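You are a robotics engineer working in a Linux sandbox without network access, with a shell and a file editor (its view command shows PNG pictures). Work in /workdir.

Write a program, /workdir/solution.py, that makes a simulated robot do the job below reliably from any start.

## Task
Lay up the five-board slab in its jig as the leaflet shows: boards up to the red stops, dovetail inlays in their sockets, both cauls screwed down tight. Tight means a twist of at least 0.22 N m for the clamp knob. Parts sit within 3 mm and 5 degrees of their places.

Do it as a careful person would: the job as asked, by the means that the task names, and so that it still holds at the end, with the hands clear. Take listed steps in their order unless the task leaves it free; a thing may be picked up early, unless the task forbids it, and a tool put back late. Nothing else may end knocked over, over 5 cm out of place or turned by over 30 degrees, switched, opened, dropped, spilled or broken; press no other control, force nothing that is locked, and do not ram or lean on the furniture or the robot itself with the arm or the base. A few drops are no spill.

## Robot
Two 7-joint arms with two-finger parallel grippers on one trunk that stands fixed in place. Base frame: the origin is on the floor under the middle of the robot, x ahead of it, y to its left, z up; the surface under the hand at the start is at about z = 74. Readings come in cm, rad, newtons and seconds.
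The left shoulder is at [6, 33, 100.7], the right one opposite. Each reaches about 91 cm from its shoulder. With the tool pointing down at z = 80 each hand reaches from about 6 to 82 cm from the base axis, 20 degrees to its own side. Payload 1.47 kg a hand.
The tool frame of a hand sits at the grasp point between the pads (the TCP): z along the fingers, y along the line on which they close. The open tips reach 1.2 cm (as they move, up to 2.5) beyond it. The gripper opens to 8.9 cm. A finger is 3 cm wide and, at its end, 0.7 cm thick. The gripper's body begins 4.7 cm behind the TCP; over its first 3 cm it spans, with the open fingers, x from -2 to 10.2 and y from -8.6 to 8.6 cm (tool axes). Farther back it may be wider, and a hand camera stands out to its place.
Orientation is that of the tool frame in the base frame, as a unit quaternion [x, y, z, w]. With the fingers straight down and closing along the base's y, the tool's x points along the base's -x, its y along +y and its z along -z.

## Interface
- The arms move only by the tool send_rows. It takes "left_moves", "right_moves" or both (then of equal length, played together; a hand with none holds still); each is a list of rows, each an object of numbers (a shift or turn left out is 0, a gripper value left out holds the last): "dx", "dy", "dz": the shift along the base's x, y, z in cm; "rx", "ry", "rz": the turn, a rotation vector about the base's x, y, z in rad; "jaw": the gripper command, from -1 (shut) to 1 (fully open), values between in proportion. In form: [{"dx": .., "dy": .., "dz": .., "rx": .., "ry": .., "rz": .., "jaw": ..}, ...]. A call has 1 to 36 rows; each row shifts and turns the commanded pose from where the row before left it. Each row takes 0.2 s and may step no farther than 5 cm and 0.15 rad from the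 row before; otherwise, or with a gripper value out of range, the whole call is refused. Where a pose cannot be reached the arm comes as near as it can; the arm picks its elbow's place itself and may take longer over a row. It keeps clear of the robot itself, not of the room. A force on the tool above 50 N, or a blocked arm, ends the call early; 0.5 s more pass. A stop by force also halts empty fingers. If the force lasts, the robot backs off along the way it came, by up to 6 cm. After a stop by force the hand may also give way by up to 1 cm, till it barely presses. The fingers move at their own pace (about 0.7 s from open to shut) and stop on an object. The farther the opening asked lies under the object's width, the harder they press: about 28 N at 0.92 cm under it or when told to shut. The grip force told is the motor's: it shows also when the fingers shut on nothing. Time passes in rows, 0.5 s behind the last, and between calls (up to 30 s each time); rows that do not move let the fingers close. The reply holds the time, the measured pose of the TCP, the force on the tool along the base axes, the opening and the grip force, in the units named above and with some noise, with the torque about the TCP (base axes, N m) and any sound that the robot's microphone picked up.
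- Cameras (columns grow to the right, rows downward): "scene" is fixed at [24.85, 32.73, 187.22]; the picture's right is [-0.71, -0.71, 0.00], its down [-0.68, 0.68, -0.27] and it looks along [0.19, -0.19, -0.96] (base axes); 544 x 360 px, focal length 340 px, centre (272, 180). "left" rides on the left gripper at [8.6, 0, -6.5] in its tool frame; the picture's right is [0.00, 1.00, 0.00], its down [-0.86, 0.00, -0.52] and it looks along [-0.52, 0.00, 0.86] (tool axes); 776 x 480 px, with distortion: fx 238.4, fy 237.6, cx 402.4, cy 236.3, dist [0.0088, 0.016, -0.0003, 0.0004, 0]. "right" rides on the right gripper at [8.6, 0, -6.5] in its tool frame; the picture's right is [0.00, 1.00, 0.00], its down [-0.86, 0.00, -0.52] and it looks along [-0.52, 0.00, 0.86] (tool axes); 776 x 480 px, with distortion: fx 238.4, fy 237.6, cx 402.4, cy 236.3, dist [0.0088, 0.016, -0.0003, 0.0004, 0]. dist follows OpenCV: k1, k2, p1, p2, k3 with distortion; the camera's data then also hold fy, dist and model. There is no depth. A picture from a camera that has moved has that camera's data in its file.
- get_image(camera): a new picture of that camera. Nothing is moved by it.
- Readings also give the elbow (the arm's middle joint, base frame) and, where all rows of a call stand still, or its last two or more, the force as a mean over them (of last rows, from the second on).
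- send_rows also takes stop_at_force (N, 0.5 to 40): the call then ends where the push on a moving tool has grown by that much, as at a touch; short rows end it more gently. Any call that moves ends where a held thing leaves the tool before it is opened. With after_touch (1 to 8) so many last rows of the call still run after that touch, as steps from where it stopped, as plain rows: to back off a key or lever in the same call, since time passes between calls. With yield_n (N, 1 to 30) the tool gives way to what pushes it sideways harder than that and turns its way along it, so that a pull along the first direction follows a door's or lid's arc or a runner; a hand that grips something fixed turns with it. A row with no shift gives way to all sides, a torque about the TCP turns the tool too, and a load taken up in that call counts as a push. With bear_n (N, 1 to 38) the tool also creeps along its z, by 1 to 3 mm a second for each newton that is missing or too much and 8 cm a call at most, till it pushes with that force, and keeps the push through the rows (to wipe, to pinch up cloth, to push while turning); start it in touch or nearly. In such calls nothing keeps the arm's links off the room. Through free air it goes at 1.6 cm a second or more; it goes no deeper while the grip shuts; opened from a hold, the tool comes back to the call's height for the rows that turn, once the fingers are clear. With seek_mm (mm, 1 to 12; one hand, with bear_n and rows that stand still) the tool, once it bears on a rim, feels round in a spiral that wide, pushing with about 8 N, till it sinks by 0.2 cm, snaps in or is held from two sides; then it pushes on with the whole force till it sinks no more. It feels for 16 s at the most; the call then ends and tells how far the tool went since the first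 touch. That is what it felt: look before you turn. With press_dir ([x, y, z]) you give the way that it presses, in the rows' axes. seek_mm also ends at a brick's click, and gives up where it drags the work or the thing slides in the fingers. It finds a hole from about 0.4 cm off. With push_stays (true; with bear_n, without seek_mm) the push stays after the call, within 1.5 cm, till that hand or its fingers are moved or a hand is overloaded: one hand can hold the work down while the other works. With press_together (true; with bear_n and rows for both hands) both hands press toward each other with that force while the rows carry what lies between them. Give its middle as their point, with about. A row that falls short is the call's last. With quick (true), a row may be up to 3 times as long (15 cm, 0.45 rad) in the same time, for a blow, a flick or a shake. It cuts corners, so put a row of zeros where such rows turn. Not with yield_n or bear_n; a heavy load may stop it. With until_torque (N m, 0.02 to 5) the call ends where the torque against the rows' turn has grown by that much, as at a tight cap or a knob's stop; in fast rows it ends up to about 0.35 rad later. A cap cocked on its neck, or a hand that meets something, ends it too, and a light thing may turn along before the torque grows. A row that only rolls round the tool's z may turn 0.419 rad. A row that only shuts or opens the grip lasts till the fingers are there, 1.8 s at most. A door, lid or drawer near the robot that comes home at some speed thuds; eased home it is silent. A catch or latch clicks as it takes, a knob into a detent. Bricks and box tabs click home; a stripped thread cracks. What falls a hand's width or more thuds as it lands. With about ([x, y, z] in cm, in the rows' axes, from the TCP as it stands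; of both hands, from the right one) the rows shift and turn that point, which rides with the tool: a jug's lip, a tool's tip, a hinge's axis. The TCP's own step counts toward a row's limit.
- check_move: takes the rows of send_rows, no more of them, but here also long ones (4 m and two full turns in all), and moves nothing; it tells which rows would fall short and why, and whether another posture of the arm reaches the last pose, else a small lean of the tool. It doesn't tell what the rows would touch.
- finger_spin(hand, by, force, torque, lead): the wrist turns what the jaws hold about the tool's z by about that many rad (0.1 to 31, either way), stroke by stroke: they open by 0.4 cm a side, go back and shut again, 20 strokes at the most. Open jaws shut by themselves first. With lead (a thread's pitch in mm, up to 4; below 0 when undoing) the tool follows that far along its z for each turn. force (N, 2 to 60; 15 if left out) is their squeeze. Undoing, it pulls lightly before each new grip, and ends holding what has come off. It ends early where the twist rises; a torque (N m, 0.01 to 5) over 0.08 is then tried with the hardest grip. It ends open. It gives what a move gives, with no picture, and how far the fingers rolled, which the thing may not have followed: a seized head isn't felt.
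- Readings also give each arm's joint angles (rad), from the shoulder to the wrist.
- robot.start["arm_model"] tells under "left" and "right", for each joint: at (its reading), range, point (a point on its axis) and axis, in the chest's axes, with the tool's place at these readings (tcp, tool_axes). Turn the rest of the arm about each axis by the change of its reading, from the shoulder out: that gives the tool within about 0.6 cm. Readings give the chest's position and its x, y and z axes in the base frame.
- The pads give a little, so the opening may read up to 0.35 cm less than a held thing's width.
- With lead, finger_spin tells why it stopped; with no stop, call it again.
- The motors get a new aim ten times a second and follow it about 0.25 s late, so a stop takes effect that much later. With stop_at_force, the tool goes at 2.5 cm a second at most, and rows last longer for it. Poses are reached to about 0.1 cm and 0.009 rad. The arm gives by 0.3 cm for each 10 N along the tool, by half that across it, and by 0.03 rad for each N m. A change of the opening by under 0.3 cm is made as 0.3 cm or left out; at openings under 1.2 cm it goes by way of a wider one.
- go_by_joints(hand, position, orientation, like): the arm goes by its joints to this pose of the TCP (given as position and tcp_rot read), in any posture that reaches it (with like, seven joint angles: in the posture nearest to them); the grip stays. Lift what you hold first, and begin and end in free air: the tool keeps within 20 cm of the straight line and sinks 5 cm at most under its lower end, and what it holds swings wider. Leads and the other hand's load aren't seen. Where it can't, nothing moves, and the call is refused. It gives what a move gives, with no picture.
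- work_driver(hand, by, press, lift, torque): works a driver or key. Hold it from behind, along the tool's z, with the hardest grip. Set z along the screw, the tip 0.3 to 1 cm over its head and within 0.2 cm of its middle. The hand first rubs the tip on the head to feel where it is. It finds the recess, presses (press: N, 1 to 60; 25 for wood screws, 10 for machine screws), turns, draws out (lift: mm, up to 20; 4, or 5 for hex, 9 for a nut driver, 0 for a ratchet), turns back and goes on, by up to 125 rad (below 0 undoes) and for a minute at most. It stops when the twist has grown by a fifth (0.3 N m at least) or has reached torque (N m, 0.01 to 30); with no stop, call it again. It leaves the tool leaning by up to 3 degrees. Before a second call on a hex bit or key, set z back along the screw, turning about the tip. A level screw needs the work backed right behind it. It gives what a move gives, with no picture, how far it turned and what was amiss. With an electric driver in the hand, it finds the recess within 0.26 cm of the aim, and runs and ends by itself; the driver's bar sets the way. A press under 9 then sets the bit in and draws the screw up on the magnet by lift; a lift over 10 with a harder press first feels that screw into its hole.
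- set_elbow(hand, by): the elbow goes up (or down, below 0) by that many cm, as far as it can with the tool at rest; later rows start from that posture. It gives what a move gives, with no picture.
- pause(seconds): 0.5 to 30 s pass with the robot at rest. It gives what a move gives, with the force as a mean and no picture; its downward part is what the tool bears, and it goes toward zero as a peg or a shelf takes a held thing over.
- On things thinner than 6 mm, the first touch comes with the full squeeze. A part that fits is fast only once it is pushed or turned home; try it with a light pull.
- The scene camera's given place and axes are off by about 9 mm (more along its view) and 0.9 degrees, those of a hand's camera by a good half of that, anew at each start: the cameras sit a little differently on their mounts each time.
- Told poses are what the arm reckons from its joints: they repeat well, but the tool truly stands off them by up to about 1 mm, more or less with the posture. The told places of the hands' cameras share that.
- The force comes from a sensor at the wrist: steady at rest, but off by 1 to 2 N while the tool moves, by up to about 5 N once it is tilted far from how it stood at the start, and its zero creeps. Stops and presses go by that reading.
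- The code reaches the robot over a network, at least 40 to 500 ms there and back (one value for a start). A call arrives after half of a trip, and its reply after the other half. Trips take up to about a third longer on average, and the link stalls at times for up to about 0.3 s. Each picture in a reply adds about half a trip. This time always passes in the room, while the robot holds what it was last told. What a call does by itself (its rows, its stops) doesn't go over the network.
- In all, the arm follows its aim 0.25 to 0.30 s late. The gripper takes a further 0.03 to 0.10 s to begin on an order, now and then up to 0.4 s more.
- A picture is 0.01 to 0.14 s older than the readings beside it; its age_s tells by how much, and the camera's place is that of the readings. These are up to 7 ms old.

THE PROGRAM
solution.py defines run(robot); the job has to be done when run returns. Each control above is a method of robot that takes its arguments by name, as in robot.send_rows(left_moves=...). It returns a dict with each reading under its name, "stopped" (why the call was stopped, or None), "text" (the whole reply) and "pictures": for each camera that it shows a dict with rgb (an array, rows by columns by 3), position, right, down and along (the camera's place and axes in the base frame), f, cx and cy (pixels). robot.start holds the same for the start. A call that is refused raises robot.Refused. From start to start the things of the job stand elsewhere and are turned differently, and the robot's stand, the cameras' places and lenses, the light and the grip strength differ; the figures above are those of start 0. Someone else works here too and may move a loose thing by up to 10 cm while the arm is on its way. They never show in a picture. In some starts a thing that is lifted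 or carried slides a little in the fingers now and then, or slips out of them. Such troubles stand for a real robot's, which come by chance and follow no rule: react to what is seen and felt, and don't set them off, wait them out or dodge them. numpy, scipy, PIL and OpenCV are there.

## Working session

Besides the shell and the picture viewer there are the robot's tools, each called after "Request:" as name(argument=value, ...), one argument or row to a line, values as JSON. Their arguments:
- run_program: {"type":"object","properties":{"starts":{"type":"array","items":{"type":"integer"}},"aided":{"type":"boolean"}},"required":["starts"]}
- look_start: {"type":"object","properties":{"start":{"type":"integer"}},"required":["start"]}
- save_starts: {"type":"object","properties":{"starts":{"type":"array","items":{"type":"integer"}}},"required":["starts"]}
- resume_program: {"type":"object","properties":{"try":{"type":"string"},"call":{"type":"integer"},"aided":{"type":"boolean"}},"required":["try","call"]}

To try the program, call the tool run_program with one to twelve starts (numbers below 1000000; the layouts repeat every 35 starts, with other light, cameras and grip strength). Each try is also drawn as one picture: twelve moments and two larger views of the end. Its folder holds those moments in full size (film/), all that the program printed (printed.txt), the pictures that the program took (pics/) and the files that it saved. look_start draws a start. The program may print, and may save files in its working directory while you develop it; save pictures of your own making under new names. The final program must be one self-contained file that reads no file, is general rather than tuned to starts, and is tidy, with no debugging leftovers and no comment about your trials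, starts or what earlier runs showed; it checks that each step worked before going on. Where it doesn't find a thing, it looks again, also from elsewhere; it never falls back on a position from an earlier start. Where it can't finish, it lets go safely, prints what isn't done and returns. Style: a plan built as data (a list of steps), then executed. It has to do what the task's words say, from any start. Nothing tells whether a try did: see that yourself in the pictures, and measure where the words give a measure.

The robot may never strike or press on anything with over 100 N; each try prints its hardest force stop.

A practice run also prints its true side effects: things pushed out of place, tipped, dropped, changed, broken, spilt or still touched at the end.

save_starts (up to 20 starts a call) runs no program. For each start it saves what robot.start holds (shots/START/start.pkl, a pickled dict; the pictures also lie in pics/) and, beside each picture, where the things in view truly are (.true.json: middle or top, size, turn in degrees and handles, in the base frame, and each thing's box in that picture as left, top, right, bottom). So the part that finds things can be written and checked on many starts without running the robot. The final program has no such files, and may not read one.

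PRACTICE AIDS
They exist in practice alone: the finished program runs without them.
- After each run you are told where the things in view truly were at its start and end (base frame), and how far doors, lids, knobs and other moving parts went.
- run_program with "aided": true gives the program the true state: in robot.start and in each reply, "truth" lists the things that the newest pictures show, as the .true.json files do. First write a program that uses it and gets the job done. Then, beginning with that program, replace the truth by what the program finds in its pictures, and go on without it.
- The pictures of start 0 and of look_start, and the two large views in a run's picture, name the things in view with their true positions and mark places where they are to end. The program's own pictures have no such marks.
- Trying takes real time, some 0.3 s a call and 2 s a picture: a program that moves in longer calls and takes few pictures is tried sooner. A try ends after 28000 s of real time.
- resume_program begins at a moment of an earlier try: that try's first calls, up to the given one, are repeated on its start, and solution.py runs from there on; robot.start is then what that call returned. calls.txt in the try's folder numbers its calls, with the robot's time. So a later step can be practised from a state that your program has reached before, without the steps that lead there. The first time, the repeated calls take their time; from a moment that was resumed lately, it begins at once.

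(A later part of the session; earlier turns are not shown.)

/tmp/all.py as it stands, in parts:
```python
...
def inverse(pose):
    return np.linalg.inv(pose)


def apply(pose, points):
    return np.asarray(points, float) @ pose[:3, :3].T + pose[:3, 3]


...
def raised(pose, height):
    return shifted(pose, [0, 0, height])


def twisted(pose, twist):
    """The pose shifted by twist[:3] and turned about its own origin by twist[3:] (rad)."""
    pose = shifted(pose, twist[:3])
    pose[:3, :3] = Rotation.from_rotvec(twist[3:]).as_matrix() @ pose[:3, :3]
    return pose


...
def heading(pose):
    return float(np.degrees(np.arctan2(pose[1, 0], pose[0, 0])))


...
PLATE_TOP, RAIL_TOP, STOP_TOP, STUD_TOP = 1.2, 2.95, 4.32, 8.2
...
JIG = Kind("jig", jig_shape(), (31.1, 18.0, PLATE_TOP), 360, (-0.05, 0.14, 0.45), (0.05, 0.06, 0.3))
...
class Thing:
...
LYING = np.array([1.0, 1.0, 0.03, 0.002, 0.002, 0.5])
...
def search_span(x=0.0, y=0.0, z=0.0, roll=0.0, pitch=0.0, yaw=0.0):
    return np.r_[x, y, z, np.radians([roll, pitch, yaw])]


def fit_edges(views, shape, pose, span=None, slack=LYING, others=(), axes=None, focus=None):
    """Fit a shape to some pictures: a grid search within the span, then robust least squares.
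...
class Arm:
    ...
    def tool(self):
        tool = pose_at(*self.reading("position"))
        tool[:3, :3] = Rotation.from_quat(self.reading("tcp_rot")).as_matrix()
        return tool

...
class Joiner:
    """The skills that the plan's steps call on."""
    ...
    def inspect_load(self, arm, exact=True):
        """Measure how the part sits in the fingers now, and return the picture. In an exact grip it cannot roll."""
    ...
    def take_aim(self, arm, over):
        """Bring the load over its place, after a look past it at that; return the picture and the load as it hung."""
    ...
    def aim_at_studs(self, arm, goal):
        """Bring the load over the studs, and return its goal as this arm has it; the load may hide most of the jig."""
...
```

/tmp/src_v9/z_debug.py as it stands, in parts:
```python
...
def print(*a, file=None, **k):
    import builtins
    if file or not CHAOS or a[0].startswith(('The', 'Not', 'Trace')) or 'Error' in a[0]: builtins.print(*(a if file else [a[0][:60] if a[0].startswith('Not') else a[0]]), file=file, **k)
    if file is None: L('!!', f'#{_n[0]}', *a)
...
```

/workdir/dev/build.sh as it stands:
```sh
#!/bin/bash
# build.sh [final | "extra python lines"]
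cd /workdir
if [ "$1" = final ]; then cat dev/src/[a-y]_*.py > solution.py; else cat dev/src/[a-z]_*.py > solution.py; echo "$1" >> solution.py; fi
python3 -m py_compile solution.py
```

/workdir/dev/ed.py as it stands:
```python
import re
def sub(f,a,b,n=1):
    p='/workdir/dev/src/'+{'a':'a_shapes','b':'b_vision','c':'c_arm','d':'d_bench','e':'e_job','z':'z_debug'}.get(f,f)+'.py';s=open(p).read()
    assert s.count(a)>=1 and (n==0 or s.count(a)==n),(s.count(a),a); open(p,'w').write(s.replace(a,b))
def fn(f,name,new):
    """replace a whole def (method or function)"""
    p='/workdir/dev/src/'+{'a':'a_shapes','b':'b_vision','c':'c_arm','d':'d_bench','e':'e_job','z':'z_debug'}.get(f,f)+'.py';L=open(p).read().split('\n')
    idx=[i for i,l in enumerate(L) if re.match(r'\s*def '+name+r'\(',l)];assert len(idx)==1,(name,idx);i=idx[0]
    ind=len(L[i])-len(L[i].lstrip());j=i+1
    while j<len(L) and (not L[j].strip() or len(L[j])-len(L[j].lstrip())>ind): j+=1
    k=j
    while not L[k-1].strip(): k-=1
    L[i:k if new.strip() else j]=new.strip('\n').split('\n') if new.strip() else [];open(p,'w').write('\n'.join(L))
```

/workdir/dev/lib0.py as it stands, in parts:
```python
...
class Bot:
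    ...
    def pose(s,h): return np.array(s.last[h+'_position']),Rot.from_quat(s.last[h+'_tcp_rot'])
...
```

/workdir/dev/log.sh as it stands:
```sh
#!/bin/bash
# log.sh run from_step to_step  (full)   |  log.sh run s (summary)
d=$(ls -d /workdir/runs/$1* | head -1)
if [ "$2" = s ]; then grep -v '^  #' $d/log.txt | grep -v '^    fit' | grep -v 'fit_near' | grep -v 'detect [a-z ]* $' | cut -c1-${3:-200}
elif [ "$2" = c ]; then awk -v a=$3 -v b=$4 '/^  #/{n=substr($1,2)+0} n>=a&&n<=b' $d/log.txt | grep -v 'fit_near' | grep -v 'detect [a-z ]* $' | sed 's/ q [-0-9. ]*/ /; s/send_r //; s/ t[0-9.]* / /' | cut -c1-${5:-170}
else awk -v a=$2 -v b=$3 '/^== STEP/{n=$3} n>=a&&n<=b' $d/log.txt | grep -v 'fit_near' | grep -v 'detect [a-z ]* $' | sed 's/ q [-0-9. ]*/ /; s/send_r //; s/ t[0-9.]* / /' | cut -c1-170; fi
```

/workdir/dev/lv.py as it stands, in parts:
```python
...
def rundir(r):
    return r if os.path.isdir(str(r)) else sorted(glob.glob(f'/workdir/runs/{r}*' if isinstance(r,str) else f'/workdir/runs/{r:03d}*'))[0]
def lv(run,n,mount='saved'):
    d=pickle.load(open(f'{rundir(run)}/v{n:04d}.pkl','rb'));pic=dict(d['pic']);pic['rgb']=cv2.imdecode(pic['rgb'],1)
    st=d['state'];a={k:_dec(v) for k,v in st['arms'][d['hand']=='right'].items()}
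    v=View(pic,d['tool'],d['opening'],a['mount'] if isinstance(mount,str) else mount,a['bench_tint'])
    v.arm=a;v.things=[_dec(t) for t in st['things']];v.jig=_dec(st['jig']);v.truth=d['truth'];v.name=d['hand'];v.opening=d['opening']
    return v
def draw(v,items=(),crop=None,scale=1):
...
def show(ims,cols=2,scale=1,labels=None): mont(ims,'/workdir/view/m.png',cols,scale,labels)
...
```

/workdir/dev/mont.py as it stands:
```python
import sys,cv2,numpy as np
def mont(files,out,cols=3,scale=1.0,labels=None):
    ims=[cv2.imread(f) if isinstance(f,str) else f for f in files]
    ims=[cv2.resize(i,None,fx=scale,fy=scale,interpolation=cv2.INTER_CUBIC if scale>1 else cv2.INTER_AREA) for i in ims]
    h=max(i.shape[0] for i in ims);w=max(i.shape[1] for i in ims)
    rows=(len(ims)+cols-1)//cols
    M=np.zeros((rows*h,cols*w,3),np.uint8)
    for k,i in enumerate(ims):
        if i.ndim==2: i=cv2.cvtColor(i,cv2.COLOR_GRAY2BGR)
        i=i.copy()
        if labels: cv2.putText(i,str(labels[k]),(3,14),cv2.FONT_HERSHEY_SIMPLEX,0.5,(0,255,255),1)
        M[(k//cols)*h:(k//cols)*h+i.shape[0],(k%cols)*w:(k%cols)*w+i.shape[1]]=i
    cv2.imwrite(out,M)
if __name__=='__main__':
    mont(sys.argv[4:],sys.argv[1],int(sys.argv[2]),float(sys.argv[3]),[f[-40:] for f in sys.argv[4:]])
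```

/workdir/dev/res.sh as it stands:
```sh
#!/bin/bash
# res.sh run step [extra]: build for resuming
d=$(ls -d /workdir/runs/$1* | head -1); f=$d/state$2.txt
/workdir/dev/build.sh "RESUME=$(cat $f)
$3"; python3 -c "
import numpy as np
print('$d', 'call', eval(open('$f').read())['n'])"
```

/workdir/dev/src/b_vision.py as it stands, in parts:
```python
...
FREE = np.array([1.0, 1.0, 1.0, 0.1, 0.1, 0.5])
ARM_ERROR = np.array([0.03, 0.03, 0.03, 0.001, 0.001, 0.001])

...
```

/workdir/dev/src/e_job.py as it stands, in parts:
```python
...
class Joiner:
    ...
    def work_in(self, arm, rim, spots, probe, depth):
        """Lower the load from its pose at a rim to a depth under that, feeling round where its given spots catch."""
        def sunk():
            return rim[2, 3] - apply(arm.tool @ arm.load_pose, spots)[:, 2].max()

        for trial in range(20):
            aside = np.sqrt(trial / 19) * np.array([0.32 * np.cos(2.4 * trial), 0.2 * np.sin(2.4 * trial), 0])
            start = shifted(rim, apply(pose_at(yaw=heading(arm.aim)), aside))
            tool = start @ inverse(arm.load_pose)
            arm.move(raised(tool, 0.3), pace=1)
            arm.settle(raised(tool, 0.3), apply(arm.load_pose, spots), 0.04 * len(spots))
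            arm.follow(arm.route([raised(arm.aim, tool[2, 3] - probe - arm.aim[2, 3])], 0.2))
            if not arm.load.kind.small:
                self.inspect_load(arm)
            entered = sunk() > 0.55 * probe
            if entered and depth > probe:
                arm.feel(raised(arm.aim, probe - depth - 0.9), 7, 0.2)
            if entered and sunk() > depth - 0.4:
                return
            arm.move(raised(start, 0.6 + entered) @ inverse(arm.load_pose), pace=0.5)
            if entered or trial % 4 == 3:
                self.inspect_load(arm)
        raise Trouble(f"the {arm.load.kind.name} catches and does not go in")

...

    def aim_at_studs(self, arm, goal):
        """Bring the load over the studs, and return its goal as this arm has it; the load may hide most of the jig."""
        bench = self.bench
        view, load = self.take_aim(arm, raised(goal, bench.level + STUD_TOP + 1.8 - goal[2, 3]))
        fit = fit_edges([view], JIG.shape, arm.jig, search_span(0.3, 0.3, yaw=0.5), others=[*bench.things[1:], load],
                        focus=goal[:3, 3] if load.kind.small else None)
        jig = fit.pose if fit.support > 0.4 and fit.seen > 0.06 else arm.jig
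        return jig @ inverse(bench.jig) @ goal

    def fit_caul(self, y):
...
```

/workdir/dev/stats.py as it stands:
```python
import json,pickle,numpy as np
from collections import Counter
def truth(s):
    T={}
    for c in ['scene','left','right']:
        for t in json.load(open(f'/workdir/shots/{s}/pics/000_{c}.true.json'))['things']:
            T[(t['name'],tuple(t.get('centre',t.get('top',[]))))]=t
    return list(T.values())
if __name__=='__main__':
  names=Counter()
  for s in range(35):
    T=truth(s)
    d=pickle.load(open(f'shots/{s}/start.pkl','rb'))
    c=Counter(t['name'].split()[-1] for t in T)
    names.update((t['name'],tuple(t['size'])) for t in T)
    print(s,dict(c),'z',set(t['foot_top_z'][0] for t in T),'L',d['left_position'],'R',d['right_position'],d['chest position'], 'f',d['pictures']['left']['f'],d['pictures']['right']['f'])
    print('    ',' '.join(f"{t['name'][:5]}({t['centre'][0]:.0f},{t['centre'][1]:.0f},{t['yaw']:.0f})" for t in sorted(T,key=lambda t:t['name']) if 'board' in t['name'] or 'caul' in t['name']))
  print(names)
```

Request:
run_program(
  starts=[217,238,221,218,24,27],
  aided=true,
)

```text
start 217: the program ran to its end; ended at 1658 s after 1002 calls; force stops 0; side effects: none; picture: runs/034_start217/film.png
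truly, at the start (base frame, cm): grey slab board middle [50.4, 45.5, 75.0], turned -89.0 degrees; dovetail inlay middle [44.1, -25.0, 75.2], turned 20.0 degrees; dovetail inlay middle [36.4, -26.4, 75.2], turned 151.0 degrees; pink slab board middle [76.0, 42.1, 75.0], turned -63.0 degrees; dovetail inlay middle [31.8, -34.4, 75.2], turned 99.0 degrees; dovetail inlay middle [46.6, -41.4, 75.2], turned 143.0 degrees; cream slab board middle [35.5, 45.7, 75.0], turned -90.0 degrees; dovetail inlay middle [46.1, -47.2, 75.2], turned 50.0 degrees; red slab board middle [61.0, 42.6, 75.0], turned -87.0 degrees; dovetail inlay middle [56.3, -29.9, 75.2], turned 77.0 degrees; dovetail inlay middle [71.3, -19.2, 75.2], turned -32.0 degrees; brown slab board middle [42.8, 40.0, 75.0], turned -93.0 degrees; clamping caul middle [48.7, -8.4, 75.0], turned -97.0 degrees; clamping caul middle [50.8, -17.2, 75.0], turned -87.0 degrees; clamp knob middle [51.7, -23.3, 75.0], turned -2.0 degrees; clamp knob middle [71.5, -40.1, 75.0], turned -20.0 degrees
truly, at the end (base frame, cm): grey slab board middle [42.8, 10.0, 78.0], turned -90.0 degrees; dovetail inlay middle [49.4, 12.0, 79.2], turned 91.0 degrees; dovetail inlay middle [58.2, 14.4, 79.2], turned -90.0 degrees; pink slab board middle [47.2, 10.0, 78.0], turned -90.0 degrees; dovetail inlay middle [45.0, 16.1, 79.2], turned 90.0 degrees; dovetail inlay middle [49.4, 3.9, 79.2], turned -90.0 degrees; cream slab board middle [51.6, 10.0, 78.0], turned -90.0 degrees; dovetail inlay middle [58.2, 4.9, 79.2], turned 90.0 degrees; red slab board middle [56.0, 10.0, 78.0], turned -90.0 degrees; dovetail inlay middle [53.8, 8.7, 79.2], turned 90.0 degrees; dovetail inlay middle [45.0, 7.0, 79.2], turned 90.0 degrees; brown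 slab board middle [60.4, 10.0, 78.0], turned -90.0 degrees; clamping caul middle [50.5, 20.5, 80.0], turned -90.0 degrees; clamping caul middle [50.4, -0.6, 80.0], turned -90.0 degrees; clamp knob middle [64.5, 20.5, 82.0], turned -18.0 degrees; clamp knob middle [36.5, -0.5, 82.0], turned 1.0 degrees
set inlay 1 between pink and grey: the fingers missed the inlay
The slab is laid up and clamped.

start 238: the program ran to its end; ended at 1893 s after 1131 calls; force stops 0; side effects: none; picture: runs/034_start238/film.png
truly, at the start (base frame, cm): grey slab board middle [55.5, 40.2, 75.0], turned -88.0 degrees; dovetail inlay middle [36.9, -2.1, 75.2], turned -155.0 degrees; dovetail inlay middle [60.5, -46.9, 75.2], turned -162.0 degrees; pink slab board middle [75.5, 30.9, 75.0], turned -92.0 degrees; dovetail inlay middle [58.7, -28.0, 75.2], turned 155.0 degrees; dovetail inlay middle [57.4, -20.8, 75.2], turned -119.0 degrees; cream slab board middle [40.2, 42.2, 75.0], turned -93.0 degrees; dovetail inlay middle [50.2, -31.6, 75.2], turned -130.0 degrees; red slab board middle [63.2, 41.5, 75.0], turned 91.0 degrees; dovetail inlay middle [71.0, -23.9, 75.2], turned -11.0 degrees; dovetail inlay middle [81.6, -16.6, 75.2], turned -136.0 degrees; brown slab board middle [47.4, 42.8, 75.0], turned -91.0 degrees; clamping caul middle [53.1, -9.3, 75.0], turned -87.0 degrees; clamping caul middle [55.5, -15.7, 75.0], turned -90.0 degrees; clamp knob middle [48.4, -42.0, 75.0], turned -109.0 degrees; clamp knob middle [81.7, -24.1, 75.0], turned 52.0 degrees
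truly, at the end (base frame, cm): grey slab board middle [47.8, 10.0, 78.0], turned -90.0 degrees; dovetail inlay middle [63.2, 14.4, 79.2], turned -90.0 degrees; dovetail inlay middle [54.4, 12.1, 79.2], turned -90.0 degrees; pink slab board middle [52.2, 10.0, 78.0], turned -90.0 degrees; dovetail inlay middle [50.0, 16.0, 79.2], turned -90.0 degrees; dovetail inlay middle [58.8, 8.7, 79.2], turned -90.0 degrees; cream slab board middle [56.6, 10.0, 78.0], turned -90.0 degrees; dovetail inlay middle [63.1, 4.8, 79.2], turned -90.0 degrees; red slab board middle [61.0, 10.0, 78.0], turned -90.0 degrees; dovetail inlay middle [54.4, 3.9, 79.2], turned 90.0 degrees; dovetail inlay middle [50.0, 7.1, 79.2], turned -90.0 degrees; brown slab board middle [65.4, 10.0, 78.0], turned -90.0 degrees; clamping caul middle [55.6, 20.5, 80.0], turned -90.0 degrees; clamping caul middle [55.6, -0.5, 80.0], turned -90.0 degrees; clamp knob middle [69.5, -0.5, 82.0], turned -119.0 degrees; clamp knob middle [41.5, -0.5, 82.0], turned 48.0 degrees
lay the brown board: the brown board is no longer where it was
set inlay 1 between brown and red: the inlay slipped out of the fingers
The slab is laid up and clamped.

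start 221: the program ran to its end; ended at 1840 s after 1062 calls; force stops 0; side effects: none; picture: runs/034_start221/film.png
truly, at the start (base frame, cm): grey slab board middle [55.6, 31.3, 75.0], turned -94.0 degrees; dovetail inlay middle [80.0, -38.7, 75.2], turned 1.0 degrees; dovetail inlay middle [64.0, -44.3, 75.2], turned -25.0 degrees; pink slab board middle [76.8, 35.3, 75.0], turned -102.0 degrees; dovetail inlay middle [56.4, -38.2, 75.2], turned -164.0 degrees; dovetail inlay middle [42.2, -37.8, 75.2], turned -149.0 degrees; cream slab board middle [41.4, 28.5, 75.0], turned -90.0 degrees; dovetail inlay middle [74.5, -5.7, 75.2], turned -149.0 degrees; red slab board middle [63.2, 28.0, 75.0], turned 91.0 degrees; dovetail inlay middle [72.3, -52.8, 75.2], turned -97.0 degrees; dovetail inlay middle [61.6, -37.9, 75.2], turned 75.0 degrees; brown slab board middle [48.4, 31.5, 75.0], turned -91.0 degrees; clamping caul middle [53.8, -16.8, 75.0], turned -93.0 degrees; clamping caul middle [53.7, -27.1, 75.0], turned -81.0 degrees; clamp knob middle [50.1, -38.0, 75.0], turned 123.0 degrees; clamp knob middle [55.0, -48.3, 75.0], turned 88.0 degrees
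truly, at the end (base frame, cm): grey slab board middle [47.8, 0.0, 78.0], turned -90.0 degrees; dovetail inlay middle [50.0, -2.9, 79.2], turned 90.0 degrees; dovetail inlay middle [54.4, 2.1, 79.2], turned 90.0 degrees; pink slab board middle [52.2, 0.0, 78.0], turned -90.0 degrees; dovetail inlay middle [63.2, -5.2, 79.2], turned -90.0 degrees; dovetail inlay middle [63.2, 4.5, 79.2], turned -90.0 degrees; cream slab board middle [56.6, 0.0, 78.0], turned -90.0 degrees; dovetail inlay middle [50.0, 6.1, 79.2], turned -90.0 degrees; red slab board middle [61.0, 0.0, 78.0], turned -90.0 degrees; dovetail inlay middle [54.4, -6.1, 79.2], turned -90.0 degrees; dovetail inlay middle [58.8, -1.3, 79.2], turned 90.0 degrees; brown slab board middle [65.4, 0.0, 78.0], turned -90.0 degrees; clamping caul middle [55.5, -10.5, 80.0], turned -90.0 degrees; clamping caul middle [55.5, 10.6, 80.0], turned 90.0 degrees; clamp knob middle [41.5, -10.5, 82.0], turned 139.0 degrees; clamp knob middle [69.5, -10.5, 82.0], turned 62.0 degrees
The slab is laid up and clamped.

start 218: the program ran to its end; ended at 2113 s after 1036 calls; force stops 0; side effects: none; picture: runs/034_start218/film.png
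truly, at the start (base frame, cm): grey slab board middle [40.9, 49.1, 75.0], turned -86.0 degrees; dovetail inlay middle [43.2, -39.3, 75.2], turned -165.0 degrees; dovetail inlay middle [56.7, -38.0, 75.2], turned -91.0 degrees; pink slab board middle [66.7, 52.5, 75.0], turned -68.0 degrees; dovetail inlay middle [73.1, -13.2, 75.2], turned 24.0 degrees; dovetail inlay middle [21.3, -24.8, 75.2], turned -14.0 degrees; cream slab board middle [24.8, 42.8, 75.0], turned -95.0 degrees; dovetail inlay middle [34.2, -27.1, 75.2], turned -33.0 degrees; red slab board middle [48.7, 46.7, 75.0], turned 93.0 degrees; dovetail inlay middle [55.9, -17.9, 75.2], turned -75.0 degrees; dovetail inlay middle [54.1, -31.5, 75.2], turned 129.0 degrees; brown slab board middle [32.6, 48.3, 75.0], turned -88.0 degrees; clamping caul middle [45.1, -3.3, 75.0], turned 96.0 degrees; clamping caul middle [41.2, -10.9, 75.0], turned -84.0 degrees; clamp knob middle [64.2, -16.3, 75.0], turned -101.0 degrees; clamp knob middle [47.8, -24.7, 75.0], turned -15.0 degrees
truly, at the end (base frame, cm): grey slab board middle [32.8, 15.0, 78.0], turned -90.0 degrees; dovetail inlay middle [48.1, 19.4, 79.2], turned -90.0 degrees; dovetail inlay middle [43.7, 13.6, 79.2], turned -90.0 degrees; pink slab board middle [37.2, 15.0, 78.0], turned -90.0 degrees; dovetail inlay middle [35.0, 21.0, 79.2], turned 90.0 degrees; dovetail inlay middle [35.0, 12.0, 79.2], turned 90.0 degrees; cream slab board middle [41.6, 15.0, 78.0], turned -90.0 degrees; dovetail inlay middle [39.3, 17.0, 79.2], turned 90.0 degrees; red slab board middle [45.9, 15.0, 78.0], turned -90.0 degrees; dovetail inlay middle [48.2, 9.8, 79.2], turned -90.0 degrees; dovetail inlay middle [39.4, 8.8, 79.2], turned -90.0 degrees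; brown slab board middle [50.3, 15.0, 78.0], turned -90.0 degrees; clamping caul middle [40.5, 4.4, 80.0], turned -90.0 degrees; clamping caul middle [40.6, 25.5, 80.0], turned -90.0 degrees; clamp knob middle [54.5, 4.5, 82.0], turned -106.0 degrees; clamp knob middle [54.5, 25.5, 82.0], turned -10.0 degrees
The slab is laid up and clamped.

start 24: the program ran to its end; ended at 2258 s after 1124 calls; force stops 0; side effects: none; picture: runs/034_start24/film.png
truly, at the start (base frame, cm): grey slab board middle [59.9, 25.4, 75.0], turned -88.0 degrees; dovetail inlay middle [86.4, -36.1, 75.2], turned 42.0 degrees; dovetail inlay middle [66.6, -61.1, 75.2], turned 44.0 degrees; pink slab board middle [78.8, 17.9, 75.0], turned 103.0 degrees; dovetail inlay middle [54.1, -44.8, 75.2], turned 142.0 degrees; dovetail inlay middle [46.1, -32.9, 75.2], turned -46.0 degrees; cream slab board middle [44.5, 28.6, 75.0], turned -93.0 degrees; dovetail inlay middle [65.5, -37.4, 75.2], turned -121.0 degrees; red slab board middle [68.2, 26.5, 75.0], turned 91.0 degrees; dovetail inlay middle [79.5, -1.7, 75.2], turned -122.0 degrees; dovetail inlay middle [71.6, -51.0, 75.2], turned -35.0 degrees; brown slab board middle [52.4, 36.0, 75.0], turned -87.0 degrees; clamping caul middle [58.1, -24.1, 75.0], turned -91.0 degrees; clamping caul middle [70.6, -29.9, 75.0], turned -91.0 degrees; clamp knob middle [50.4, -57.4, 75.0], turned -74.0 degrees; clamp knob middle [69.5, -44.4, 75.0], turned 27.0 degrees
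truly, at the end (base frame, cm): grey slab board middle [52.8, -5.0, 78.0], turned -90.0 degrees; dovetail inlay middle [55.0, -7.9, 79.2], turned 90.0 degrees; dovetail inlay middle [68.1, -10.2, 79.2], turned 90.0 degrees; pink slab board middle [57.2, -5.0, 78.0], turned -90.0 degrees; dovetail inlay middle [59.4, -11.2, 79.2], turned 90.0 degrees; dovetail inlay middle [63.8, -6.4, 79.2], turned -90.0 degrees; cream slab board middle [61.6, -5.0, 78.0], turned -90.0 degrees; dovetail inlay middle [68.1, -0.5, 79.2], turned -90.0 degrees; red slab board middle [66.0, -5.0, 78.0], turned -90.0 degrees; dovetail inlay middle [55.0, 1.0, 79.2], turned -90.0 degrees; dovetail inlay middle [59.4, -2.9, 79.2], turned 90.0 degrees; brown slab board middle [70.4, -5.0, 78.0], turned -90.0 degrees; clamping caul middle [60.6, -15.5, 80.0], turned -90.0 degrees; clamping caul middle [60.6, 5.5, 80.0], turned -90.0 degrees; clamp knob middle [74.5, -15.5, 82.0], turned -57.0 degrees; clamp knob middle [74.5, 5.5, 82.0], turned 32.0 degrees
The slab is laid up and clamped.

start 27: the program ran to its end; ended at 2276 s after 1241 calls; force stops 0; side effects: none; picture: runs/034_start27/film.png
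truly, at the start (base frame, cm): grey slab board middle [60.7, 45.4, 75.0], turned -85.0 degrees; dovetail inlay middle [49.1, -33.1, 75.2], turned 127.0 degrees; dovetail inlay middle [42.2, 15.5, 75.2], turned -84.0 degrees; pink slab board middle [76.4, 47.9, 75.0], turned -95.0 degrees; dovetail inlay middle [72.5, -19.6, 75.2], turned 37.0 degrees; dovetail inlay middle [89.0, -18.2, 75.2], turned -57.0 degrees; cream slab board middle [44.5, 43.9, 75.0], turned -79.0 degrees; dovetail inlay middle [60.4, -29.3, 75.2], turned 3.0 degrees; red slab board middle [69.0, 44.1, 75.0], turned 91.0 degrees; dovetail inlay middle [80.9, -5.8, 75.2], turned -170.0 degrees; dovetail inlay middle [54.2, -14.3, 75.2], turned 60.0 degrees; brown slab board middle [53.2, 47.3, 75.0], turned -91.0 degrees; clamping caul middle [60.8, -2.5, 75.0], turned -88.0 degrees; clamping caul middle [76.3, -12.0, 75.0], turned -91.0 degrees; clamp knob middle [60.3, -19.0, 75.0], turned -23.0 degrees; clamp knob middle [68.9, -27.5, 75.0], turned -19.0 degrees
truly, at the end (base frame, cm): grey slab board middle [52.8, 15.0, 78.0], turned -90.0 degrees; dovetail inlay middle [55.0, 12.0, 79.2], turned -90.0 degrees; dovetail inlay middle [63.8, 13.6, 79.2], turned -90.0 degrees; pink slab board middle [57.2, 15.0, 78.0], turned -90.0 degrees; dovetail inlay middle [59.4, 17.0, 79.2], turned 90.0 degrees; dovetail inlay middle [55.0, 21.1, 79.2], turned 90.0 degrees; cream slab board middle [61.6, 15.0, 78.0], turned -90.0 degrees; dovetail inlay middle [59.4, 8.8, 79.2], turned 90.0 degrees; red slab board middle [66.0, 15.0, 78.0], turned -90.0 degrees; dovetail inlay middle [68.2, 9.8, 79.2], turned -90.0 degrees; dovetail inlay middle [68.2, 19.5, 79.2], turned 90.0 degrees; brown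 slab board middle [70.4, 15.0, 78.0], turned -90.0 degrees; clamping caul middle [60.6, 4.4, 80.0], turned 90.0 degrees; clamping caul middle [60.6, 25.5, 80.0], turned 90.0 degrees; clamp knob middle [46.5, 25.5, 82.0], turned 1.0 degrees; clamp knob middle [46.5, 4.5, 82.0], turned 4.0 degrees
fit the left caul: the left arm fell short
The slab is laid up and clamped.
```

```bash
cd /workdir; for d in runs/034_*; do echo $d; awk '/== STEP 19/{f=1} /== STEP 21/{f=0} f' $d/log.txt | grep -E "aim_at_studs|inspect_load|release|!!" | awk '/inspect_load/{n++;next} {print "  ",n+0,$0; n=0}' | cut -c1-120; done; n=$(grep '!!.*fell short' runs/034_start27/log.txt | grep -o '#[0-9]*' | tr -d '#'); dev/log.sh 034_start27 c $((n-6)) $((n+6)) | cut -c1-230
```

```text
runs/034_start217
   2     fit aim_at_studs seen 0.33 sup 0.78 [0.05 0.02 0.  ] [ 0. -0.  0.]
   1  > release caul in jig (0.06 10.76 5.05|0.1 0.4 -0.1)
   2     fit aim_at_studs seen 0.22 sup 0.92 [-0.06 -0.07  0.  ] [-0.  -0.1  0. ]
   2  > release caul in jig (-0.14 -10.51 4.99|-0.0 0.2 0.0)
runs/034_start218
   2     fit aim_at_studs seen 0.33 sup 0.81 [ 0.01 -0.01  0.  ] [-0. -0.  0.]
   1  > release caul in jig (0.17 10.53 5.05|0.0 0.2 -0.1)
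   2     fit aim_at_studs seen 0.20 sup 0.78 [-0.08 -0.14  0.01] [-0.  -0.1  0.4]
   1  > release caul in jig (0.07 -10.56 5.07|-179.5 -0.0 0.1)
runs/034_start221
   2     fit aim_at_studs seen 0.29 sup 0.74 [ 0.13 -0.04  0.  ] [ 0.  0. -0.]
   1  > release caul in jig (0.19 10.51 4.89|179.8 -0.5 -0.1)
   2     fit aim_at_studs seen 0.24 sup 0.80 [ 0.07 -0.08  0.01] [-0. -0. -0.]
   1  > release caul in jig (0.06 -10.52 5.06|-0.3 0.5 0.3)
runs/034_start238
   2     fit aim_at_studs seen 0.35 sup 0.72 [ 0.05 -0.01  0.01] [ 0. -0.  0.]
   1  > release caul in jig (0.05 10.55 5.07|0.1 0.1 0.1)
   2     fit aim_at_studs seen 0.23 sup 0.84 [ 0.06 -0.05  0.  ] [-0.  -0.1 -0. ]
   1  > release caul in jig (0.11 -10.53 5.03|-0.1 0.3 -0.1)
runs/034_start24
   2     fit aim_at_studs seen 0.13 sup 0.65 [-0.02 -0.01 -0.  ] [ 0. -0.  0.]
   1  > release caul in jig (0.06 10.53 5.02|-0.1 0.1 -0.1)
   2     fit aim_at_studs seen 0.23 sup 0.91 [ 0.03 -0.06  0.  ] [-0. -0.  0.]
   1  > release caul in jig (0.07 -10.56 4.98|0.1 0.1 0.1)
runs/034_start27
   2     fit aim_at_studs seen 0.12 sup 0.60 [-0.11 -0.23  0.  ] [ 0.  -0.  -0.3]
   7 !! #638 fit the left caul: the left arm fell short
   0  > release caul in jig (15.83 -27.22 -0.59|-1.2 5.7 0.1)
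   2     fit aim_at_studs seen 0.08 sup 0.81 [-0.07 -0.01  0.  ] [ 0. -0. -0.]
   1  > release caul in jig (0.07 10.45 4.90|180.0 0.1 -0.1)
   2     fit aim_at_studs seen 0.15 sup 0.87 [-0.02 -0.03 -0.01] [-0.  -0.1  0. ]
   1  > release caul in jig (0.07 -10.62 4.99|-180.0 0.3 0.1)
  #632 l 1 (66.11 25.26 85.51|-0.2 25.1 -0.1) F [16.3, -0.2, 0.1] Tz -0.19 w 3.0 
  #633 l 1 (66.11 25.26 85.51|-0.2 25.1 -0.1) F [16.2, -0.2, 0.0] Tz -0.19 w 3.0 
  #634 l 1 (66.11 25.26 85.51|-0.2 25.1 -0.1) F [16.1, -0.2, 0.0] Tz -0.18 w 3.0 
  #635 l 7 (66.03 25.25 85.19|-0.1 25.1 0.1) F [13.5, 1.0, 9.3] Tz -0.16 w 3.0 
    TRUE load off (tool axes) [ 0.42 -0.03 -0.14] tilt 1 yaw 90.0 clamping caul
  #636 l 1 (66.03 25.24 85.19|-0.1 25.1 0.1) F [12.72, 1.15, 9.3] Tz -0.16 w 3.0 
  #637 PIC left
 > inspect_load (-4.62 0.00 5.64|180.0 -26.4 0.0)
  #638 l 6 (66.03 25.24 85.18|-0.1 25.2 0.1) F [13.4, 1.3, 5.1] Tz -0.15 w 3.0 
    TRUE load off (tool axes) [ 0.86 -0.04 -0.47] tilt 1 yaw 90.0 clamping caul
!! #638 fit the left caul: the left arm fell short
  #639 l 11 stop_at=15 (65.77 25.16 86.63|-0.3 25.3 0.0) F [8.5, -0.1, -1.3] Tz -0.19 w 3.0 
    TRUE load off (tool axes) [ 1.16 -0.   -0.21] tilt 6 yaw 89.0 clamping caul
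  #640 l 9 stop_at=15 (65.51 25.19 87.91|-0.2 25.3 -0.1) F [8.3, 0.1, -0.2] Tz -0.18 w 3.0 
    TRUE load off (tool axes) [ 1.38 -0.09  0.11] tilt 10 yaw 89.0 clamping caul
  #641 l 6 stop_at=15 (64.94 25.16 89.46|-0.1 25.9 -0.0) F [0.3, -0.7, -1.2] Tz -0.01 w 3.0 
    TRUE load off (tool axes) [ 1.56 -0.03  0.25] tilt 13 yaw 90.0 clamping caul
  #642 l 2 (64.99 25.14 89.47|-0.1 25.8 -0.0) F [0.04, -0.69, -1.04] Tz -0.01 w 3.0 
  #643 l 36 (61.89 -10.73 97.61|-174.5 18.6 2.2) F [0.2, -1.0, -0.5] Tz 0.08 w 3.0 
  #644 l 12 (70.10 -11.96 81.72|178.7 20.6 -0.1) F [0.4, -0.9, 0.2] Tz 0.04 w 3.0 
    TRUE load off (tool axes) [ 1.3  -0.03  0.  ] tilt 14 yaw -91.0 clamping caul
```

```bash
cd /workdir; dev/log.sh 034_start27 c 565 631 | grep -v "^  #[0-9]* l 1 " | cut -c1-170; cat > /tmp/c7.py <<'E'
exec(open('/workdir/dev/lv.py').read())
import re
ims=[];lab=[]
for run in ('034_start27','034_start218','034_start217'):
    L=open(rundir(run)+'/log.txt').read().split('== STEP 19')[1].split('== STEP 21')[0]
    for m in list(re.finditer(r'#(\d+) PIC \w+\n > inspect_load[^\n]*\n(?:  #[^\n]*\n|    TRUE[^\n]*\n)*    fit aim_at',L))[:2]:
        v=lv(run,int(m[1]));ims.append(draw(v));lab.append(run+' '+m[1])
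show(ims,2,0.9,lab)
E
OMP_NUM_THREADS=1 python3 /tmp/c7.py
```

```text
  #566 PIC left
 > inspect_load (-4.94 0.00 5.28|180.0 -20.3 0.0)
  #567 l 6 (67.04 25.59 87.38|0.0 20.5 0.0) F [0.2, -0.6, -1.2] Tz 0.0 w 3.0 
    fit aim_at_studs seen 0.12 sup 0.60 [-0.11 -0.23  0.  ] [ 0.  -0.  -0.3]
  #568 l 4 (67.00 25.27 85.82|-0.3 20.5 0.1) F [0.3, 0.0, -1.3] Tz 0.03 w 3.0 
  #572 l 9 (67.00 25.23 85.62|0.1 20.4 0.1) F [-3.1, -0.2, 12.4] Tz 0.03 w 3.0 
  #574 PIC left
 > inspect_load (-4.94 0.00 5.28|180.0 -20.5 0.0)
  #575 l 5 (67.00 25.22 86.02|0.1 20.3 0.0) F [0.2, -0.8, -1.1] Tz -0.01 w 3.0 
  #577 l 8 (66.95 25.26 85.19|-0.3 20.0 0.1) F [-1.3, -0.8, 6.1] Tz -0.01 w 3.0 
    TRUE load off (tool axes) [0.08 0.   0.21] tilt 3 yaw 90.0 clamping caul
  #579 PIC left
 > inspect_load (-4.74 0.00 5.48|180.0 -23.3 0.0)
  #580 l 5 (66.85 25.25 85.99|-0.4 23.0 0.1) F [0.3, -0.4, -1.0] Tz 0.01 w 3.0 
  #591 l 9 (66.82 25.16 85.53|-0.3 23.2 -0.2) F [-2.2, -0.3, 13.6] Tz -0.03 w 3.0 
  #593 PIC left
 > inspect_load (-4.79 0.00 5.47|180.0 -23.2 0.0)
  #594 l 5 (66.91 25.18 85.87|-0.3 23.0 -0.3) F [0.1, -0.4, -1.2] Tz 0.0 w 3.0 
  #605 l 8 (66.85 25.31 85.51|-0.3 22.8 -0.2) F [-0.7, -0.4, 13.9] Tz -0.03 w 3.0 
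  #607 PIC left
 > inspect_load (-4.79 0.00 5.42|180.0 -23.0 0.0)
  #608 l 5 (66.90 25.31 85.73|-0.4 23.0 -0.2) F [0.2, -0.7, -0.9] Tz -0.02 w 3.0 
  #610 PIC left
 > inspect_load (-4.70 0.00 5.52|180.0 -24.5 0.0)
    TRUE load off (tool axes) [ 0.32 -0.07 -0.11] tilt 2 yaw 89.0 clamping caul
  #621 l 8 (66.44 25.25 85.33|-0.3 24.0 0.0) F [10.5, 0.0, 14.3] Tz -0.1 w 3.0 
  #623 PIC left
 > inspect_load (-4.21 0.00 5.32|180.0 -25.3 0.0)
  #624 l 5 (66.20 25.30 85.36|0.1 25.0 0.2) F [17.0, -0.2, 0.0] Tz -0.17 w 3.0 
```

View /workdir/view/m.png

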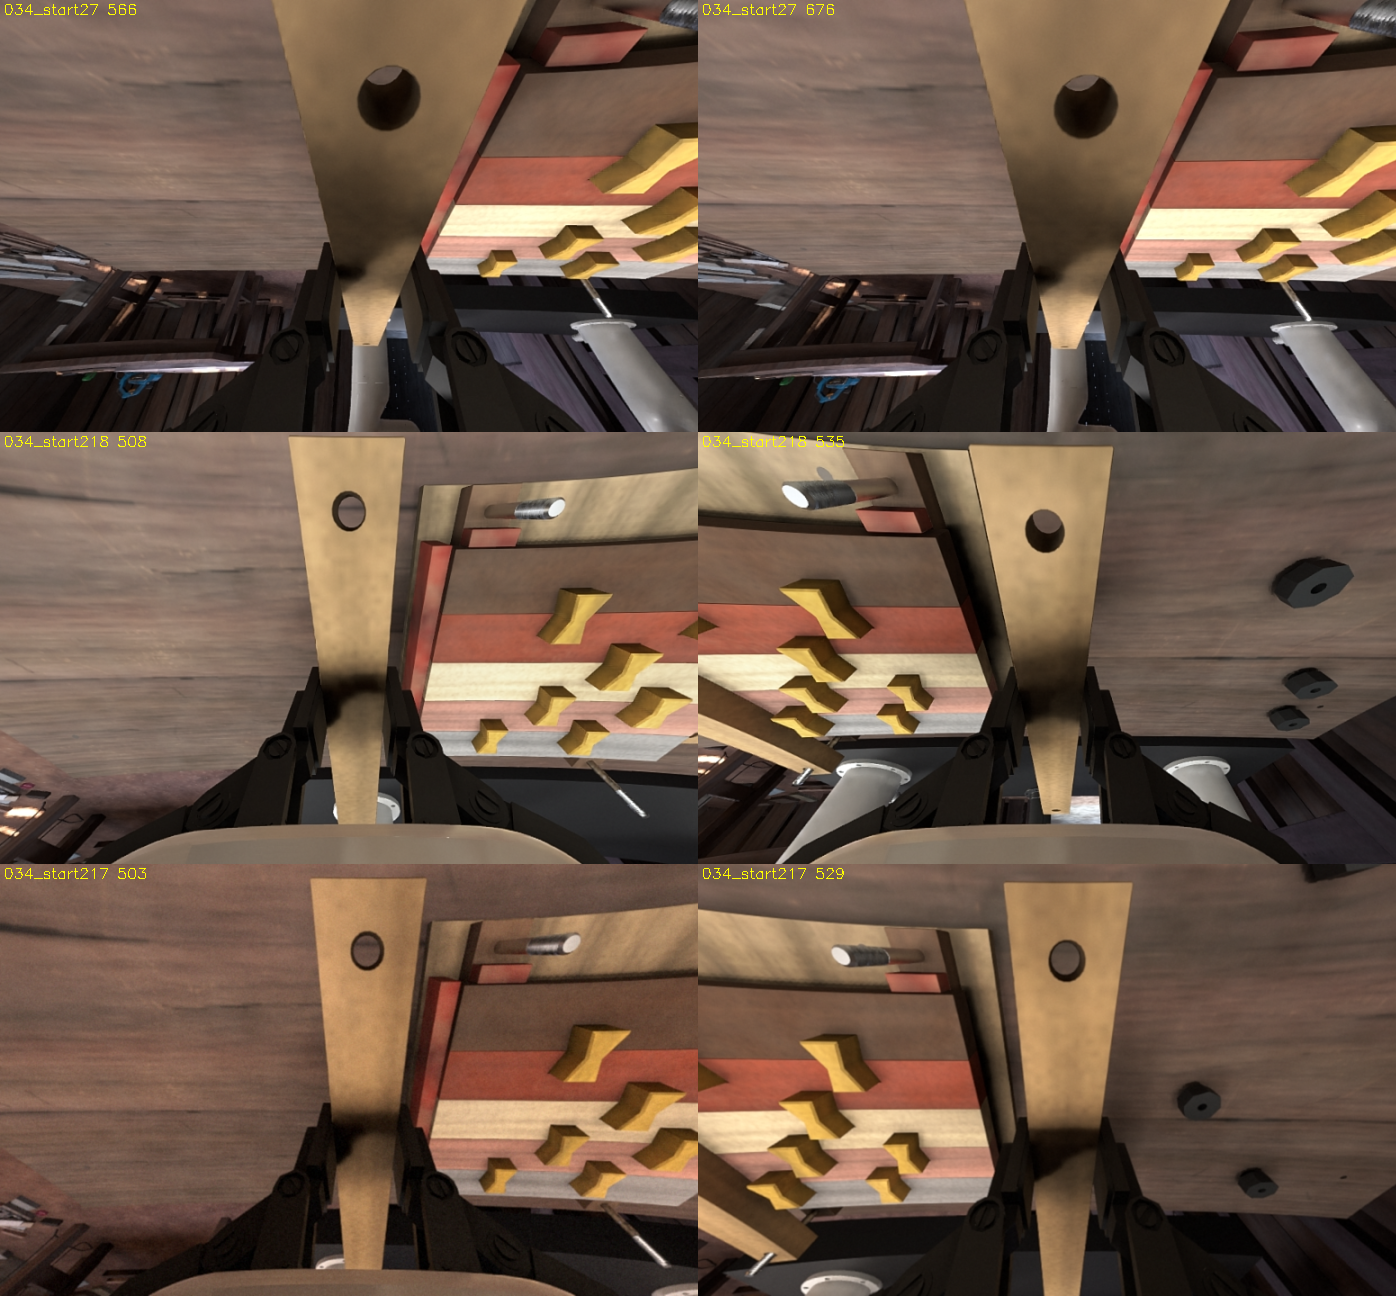

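```bash
cd /workdir; cat > /tmp/c8.py <<'E'
exec(open('/workdir/dev/lv.py').read())
import re
for run in sorted(glob.glob('runs/034_*')):
    L=open(run+'/log.txt').read().split('== STEP 19')[1]
    for m in re.finditer(r'#(\d+) PIC \w+\n > inspect_load \(([^\n]*)\)\n(?:  #[^\n]*\n|    TRUE[^\n]*\n)*    fit aim_at_studs ([^\n]*)\n((?s:.*?)) > release \w+ in jig \((\S+) (\S+)',L):
        v=lv(run,int(m[1]));k=v.arm['load'].kind;load=Thing(k,v.tool@v.arm['load_pose']);jig=v.arm['jig']
        goal=apply(jig,[14*np.sign(float(m[5]))*k.small,10.5*np.sign(float(m[6])),STUD_TOP]);row=[]
        for span,slack in ((search_span(.3,.3,yaw=.5),LYING),(None,np.array([.2,.2,.03,.002,.002,.001])),(search_span(.15,.15),np.array([.2,.2,.03,.002,.002,.001])),(search_span(.3,.3),np.array([.2,.2,.03,.002,.002,.001]))):
            f=fit_edges([v],JIG.shape,jig,span,slack,others=[*v.things[1:],load],focus=goal if k.small else None)
            d=apply(f.pose@inverse(jig),goal)-goal;row.append('%.2f %5.2f %5.2f %4.1f'%(f.support,*d[:2],heading(f.pose)-heading(jig)))
        print(run[-3:],k.name,'%.2f'%f.seen,' | '.join(row),'calls',m[4].count('  #'))
E
OMP_NUM_THREADS=1 python3 /tmp/c8.py
```

```text
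217 caul 0.33 0.78  0.04  0.02  0.0 | 0.78  0.04  0.02  0.0 | 0.78  0.04  0.02  0.0 | 0.78  0.04  0.02  0.0 calls 7
217 caul 0.22 0.92 -0.07 -0.06  0.0 | 0.92 -0.07 -0.06  0.0 | 0.92 -0.07 -0.06  0.0 | 0.92 -0.07 -0.06  0.0 calls 14
217 knob 0.16 0.44  0.06  0.04 -0.0 | 0.43  0.05  0.04 -0.0 | 0.52  0.05  0.16  0.0 | 0.53  0.05  0.16 -0.0 calls 8
217 knob 0.27 0.94  0.03 -0.01 -0.0 | 0.94  0.03 -0.01 -0.0 | 0.94  0.03 -0.01 -0.0 | 0.94  0.03 -0.01 -0.0 calls 5
217 knob 0.10 0.87  0.06  0.03  0.0 | 0.87  0.05  0.02  0.0 | 0.87  0.05  0.02  0.0 | 0.87  0.05  0.02  0.0 calls 9
217 knob 0.13 0.86  0.01 -0.03  0.1 | 0.86  0.00 -0.03  0.0 | 0.86  0.00 -0.03  0.0 | 0.86  0.00 -0.03  0.0 calls 4
218 caul 0.33 0.81  0.01 -0.01  0.0 | 0.81  0.01 -0.00  0.0 | 0.81  0.01 -0.01  0.0 | 0.81  0.01 -0.01  0.0 calls 8
218 caul 0.21 0.80 -0.02 -0.13  0.4 | 0.72 -0.01 -0.03  0.0 | 0.72 -0.01 -0.03  0.0 | 0.72 -0.01 -0.03  0.0 calls 8
218 knob 0.13 0.86  0.04 -0.03 -0.1 | 0.88  0.04 -0.02 -0.0 | 0.88  0.04 -0.02 -0.0 | 0.88  0.04 -0.02 -0.0 calls 5
218 knob 0.09 0.88  0.02 -0.02  0.1 | 0.88  0.02 -0.01  0.0 | 0.91  0.02 -0.02  0.0 | 0.91  0.02 -0.02  0.0 calls 4
218 knob 0.32 0.88  0.08 -0.05 -0.1 | 0.83  0.09 -0.01 -0.0 | 0.83  0.09 -0.01 -0.0 | 0.83  0.09 -0.01 -0.0 calls 4
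218 knob 0.08 0.76  0.02  0.12  0.1 | 0.61  0.01 -0.05  0.0 | 0.76  0.02  0.12  0.0 | 0.77  0.02 -0.10 -0.0 calls 5
221 caul 0.29 0.74  0.14 -0.04 -0.0 | 0.53 -0.03 -0.04  0.0 | 0.74  0.14 -0.04 -0.0 | 0.74  0.14 -0.04 -0.0 calls 12
221 caul 0.24 0.80  0.06 -0.07 -0.0 | 0.79  0.06 -0.08 -0.0 | 0.79  0.06 -0.08 -0.0 | 0.79  0.06 -0.08 -0.0 calls 12
221 knob 0.23 0.77  0.11 -0.09 -0.1 | 0.78  0.10 -0.07 -0.0 | 0.76  0.11 -0.07 -0.0 | 0.76  0.11 -0.07 -0.0 calls 5
221 knob 0.17 0.79  0.04 -0.05 -0.1 | 0.78  0.04 -0.06 -0.0 | 0.78  0.04 -0.06 -0.0 | 0.78  0.04 -0.06 -0.0 calls 6
221 knob 0.17 0.83  0.08 -0.04  0.0 | 0.82  0.08 -0.03  0.0 | 0.82  0.08 -0.04  0.0 | 0.82  0.08 -0.04  0.0 calls 4
221 knob 0.13 0.89  0.02 -0.03 -0.0 | 0.89  0.02 -0.03  0.0 | 0.89  0.02 -0.04 -0.0 | 0.89  0.02 -0.04 -0.0 calls 5
238 caul 0.35 0.72  0.03 -0.01  0.0 | 0.70  0.04 -0.00  0.0 | 0.69  0.04 -0.00  0.0 | 0.69  0.04 -0.00  0.0 calls 7
238 caul 0.24 0.84  0.04 -0.05 -0.0 | 0.84  0.05 -0.05 -0.0 | 0.84  0.05 -0.05 -0.0 | 0.85  0.05 -0.05 -0.0 calls 8
238 knob 0.38 0.80  0.02 -0.02 -0.0 | 0.80  0.02 -0.01 -0.0 | 0.80  0.02 -0.01 -0.0 | 0.80  0.02 -0.01 -0.0 calls 8
238 knob 0.22 0.68 -0.03 -0.04 -0.0 | 0.69 -0.03 -0.04  0.0 | 0.68 -0.03 -0.04 -0.0 | 0.68 -0.03 -0.04 -0.0 calls 4
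238 knob 0.14 0.86  0.07  0.02  0.0 | 0.86  0.07  0.02  0.0 | 0.86  0.07  0.02  0.0 | 0.86  0.07  0.02  0.0 calls 10
238 knob 0.17 0.71 -0.01 -0.04  0.1 | 0.72 -0.02 -0.04  0.0 | 0.73 -0.02 -0.04  0.0 | 0.73 -0.02 -0.04  0.0 calls 4
t24 caul 0.13 0.67 -0.03 -0.01  0.0 | 0.67 -0.03 -0.01  0.0 | 0.67 -0.03 -0.02  0.0 | 0.67 -0.03 -0.01  0.0 calls 8
t24 caul 0.23 0.91  0.03 -0.05  0.0 | 0.91  0.02 -0.05  0.0 | 0.91  0.02 -0.05  0.0 | 0.91  0.03 -0.05  0.0 calls 7
t24 knob 0.27 0.77  0.02 -0.00 -0.0 | 0.79  0.01 -0.00 -0.0 | 0.76  0.01 -0.00 -0.0 | 0.76  0.01 -0.00 -0.0 calls 5
t24 knob 0.15 0.82 -0.06 -0.01  0.1 | 0.83 -0.05 -0.01  0.0 | 0.83 -0.05 -0.01  0.0 | 0.83 -0.06 -0.01  0.0 calls 7
t24 knob 0.11 0.90  0.03 -0.03 -0.0 | 0.91  0.03 -0.02 -0.0 | 0.90  0.03 -0.03 -0.0 | 0.90  0.03 -0.02 -0.0 calls 8
t24 knob 0.14 0.79 -0.03 -0.01  0.0 | 0.78 -0.03 -0.01  0.0 | 0.78 -0.03 -0.01  0.0 | 0.78 -0.03 -0.01  0.0 calls 4
t27 caul 0.12 0.60 -0.16 -0.23 -0.3 | 0.51 -0.07 -0.03  0.0 | 0.50 -0.07 -0.03  0.0 | 0.64 -0.07 -0.24 -0.0 calls 80
t27 caul 0.08 0.81 -0.07 -0.01 -0.0 | 0.80 -0.07 -0.02 -0.0 | 0.80 -0.07 -0.02 -0.0 | 0.80 -0.07 -0.02 -0.0 calls 7
t27 caul 0.15 0.87 -0.03 -0.02  0.0 | 0.88 -0.03 -0.02  0.0 | 0.88 -0.03 -0.02  0.0 | 0.88 -0.03 -0.02  0.0 calls 8
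t27 knob 0.13 0.77 -0.03 -0.00  0.1 | 0.77 -0.02 -0.01  0.0 | 0.77 -0.03 -0.01  0.0 | 0.77 -0.03 -0.01  0.0 calls 5
t27 knob 0.17 0.90 -0.05 -0.03  0.0 | 0.90 -0.05 -0.03  0.0 | 0.91 -0.05 -0.03  0.0 | 0.91 -0.05 -0.03  0.0 calls 6
t27 knob 0.18 0.84 -0.02 -0.00 -0.0 | 0.84 -0.02 -0.00 -0.0 | 0.84 -0.02 -0.00 -0.0 | 0.84 -0.02 -0.00 -0.0 calls 8
t27 knob 0.13 0.90 -0.01  0.05 -0.2 | 0.86  0.01 -0.01  0.0 | 0.86  0.01 -0.01  0.0 | 0.86  0.01 -0.01  0.0 calls 6
```

```bash
cd /workdir; cat > /tmp/p.py <<'E'
exec(open('/workdir/dev/ed.py').read())
fn('e','aim_at_studs','''    def aim_at_studs(self, arm, goal):
        """Bring the load over the studs, and return its goal as this arm has it; the load may hide most of the jig."""
        bench = self.bench
        view, load = self.take_aim(arm, raised(goal, bench.level + STUD_TOP + 1.8 - goal[2, 3]))
        fit = fit_edges([view], JIG.shape, arm.jig, slack=CALIBRATED, others=[*bench.things[1:], load],
                        focus=goal[:3, 3] if load.kind.small else None)
        jig = fit.pose if fit.support > 0.4 and fit.seen > 0.06 else arm.jig
        return jig @ inverse(bench.jig) @ goal
''')
sub('b','''ARM_ERROR =''','''CALIBRATED = np.array([0.2, 0.2, 0.03, 0.002, 0.002, 0.001])
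ARM_ERROR =''')
sub('e','''        for trial in range(20):
            aside = np.sqrt(trial / 19) * np.array([0.32 * np.cos(2.4 * trial), 0.2 * np.sin(2.4 * trial), 0])
''','''        spread = np.array([0.32, 0.2 if arm.load.kind.small else 0.55, 0])
        for trial in range(20):
            aside = np.sqrt(trial / 19) * spread * [np.cos(2.4 * trial), np.sin(2.4 * trial), 0]
''')
E
python3 /tmp/p.py; cat > /tmp/inj.txt <<'E'
_aim=Joiner.aim_at_studs; _errs=[(0,-.35,-.6),(0,-.45,-1.9)]
def _a(s,arm,goal):
    g=_aim(s,arm,goal)
    if _errs:
        x,y,yaw=_errs.pop(0); L('INJECT',x,y,yaw); g=twisted(g,np.array([x,y,0,0,0,np.radians(yaw)]))
    return g
Joiner.aim_at_studs=_a
UNTIL=21
E
dev/res.sh 034_start217 19 "$(cat /tmp/inj.txt)"
```

```text
/workdir/runs/034_start217 call 486
```

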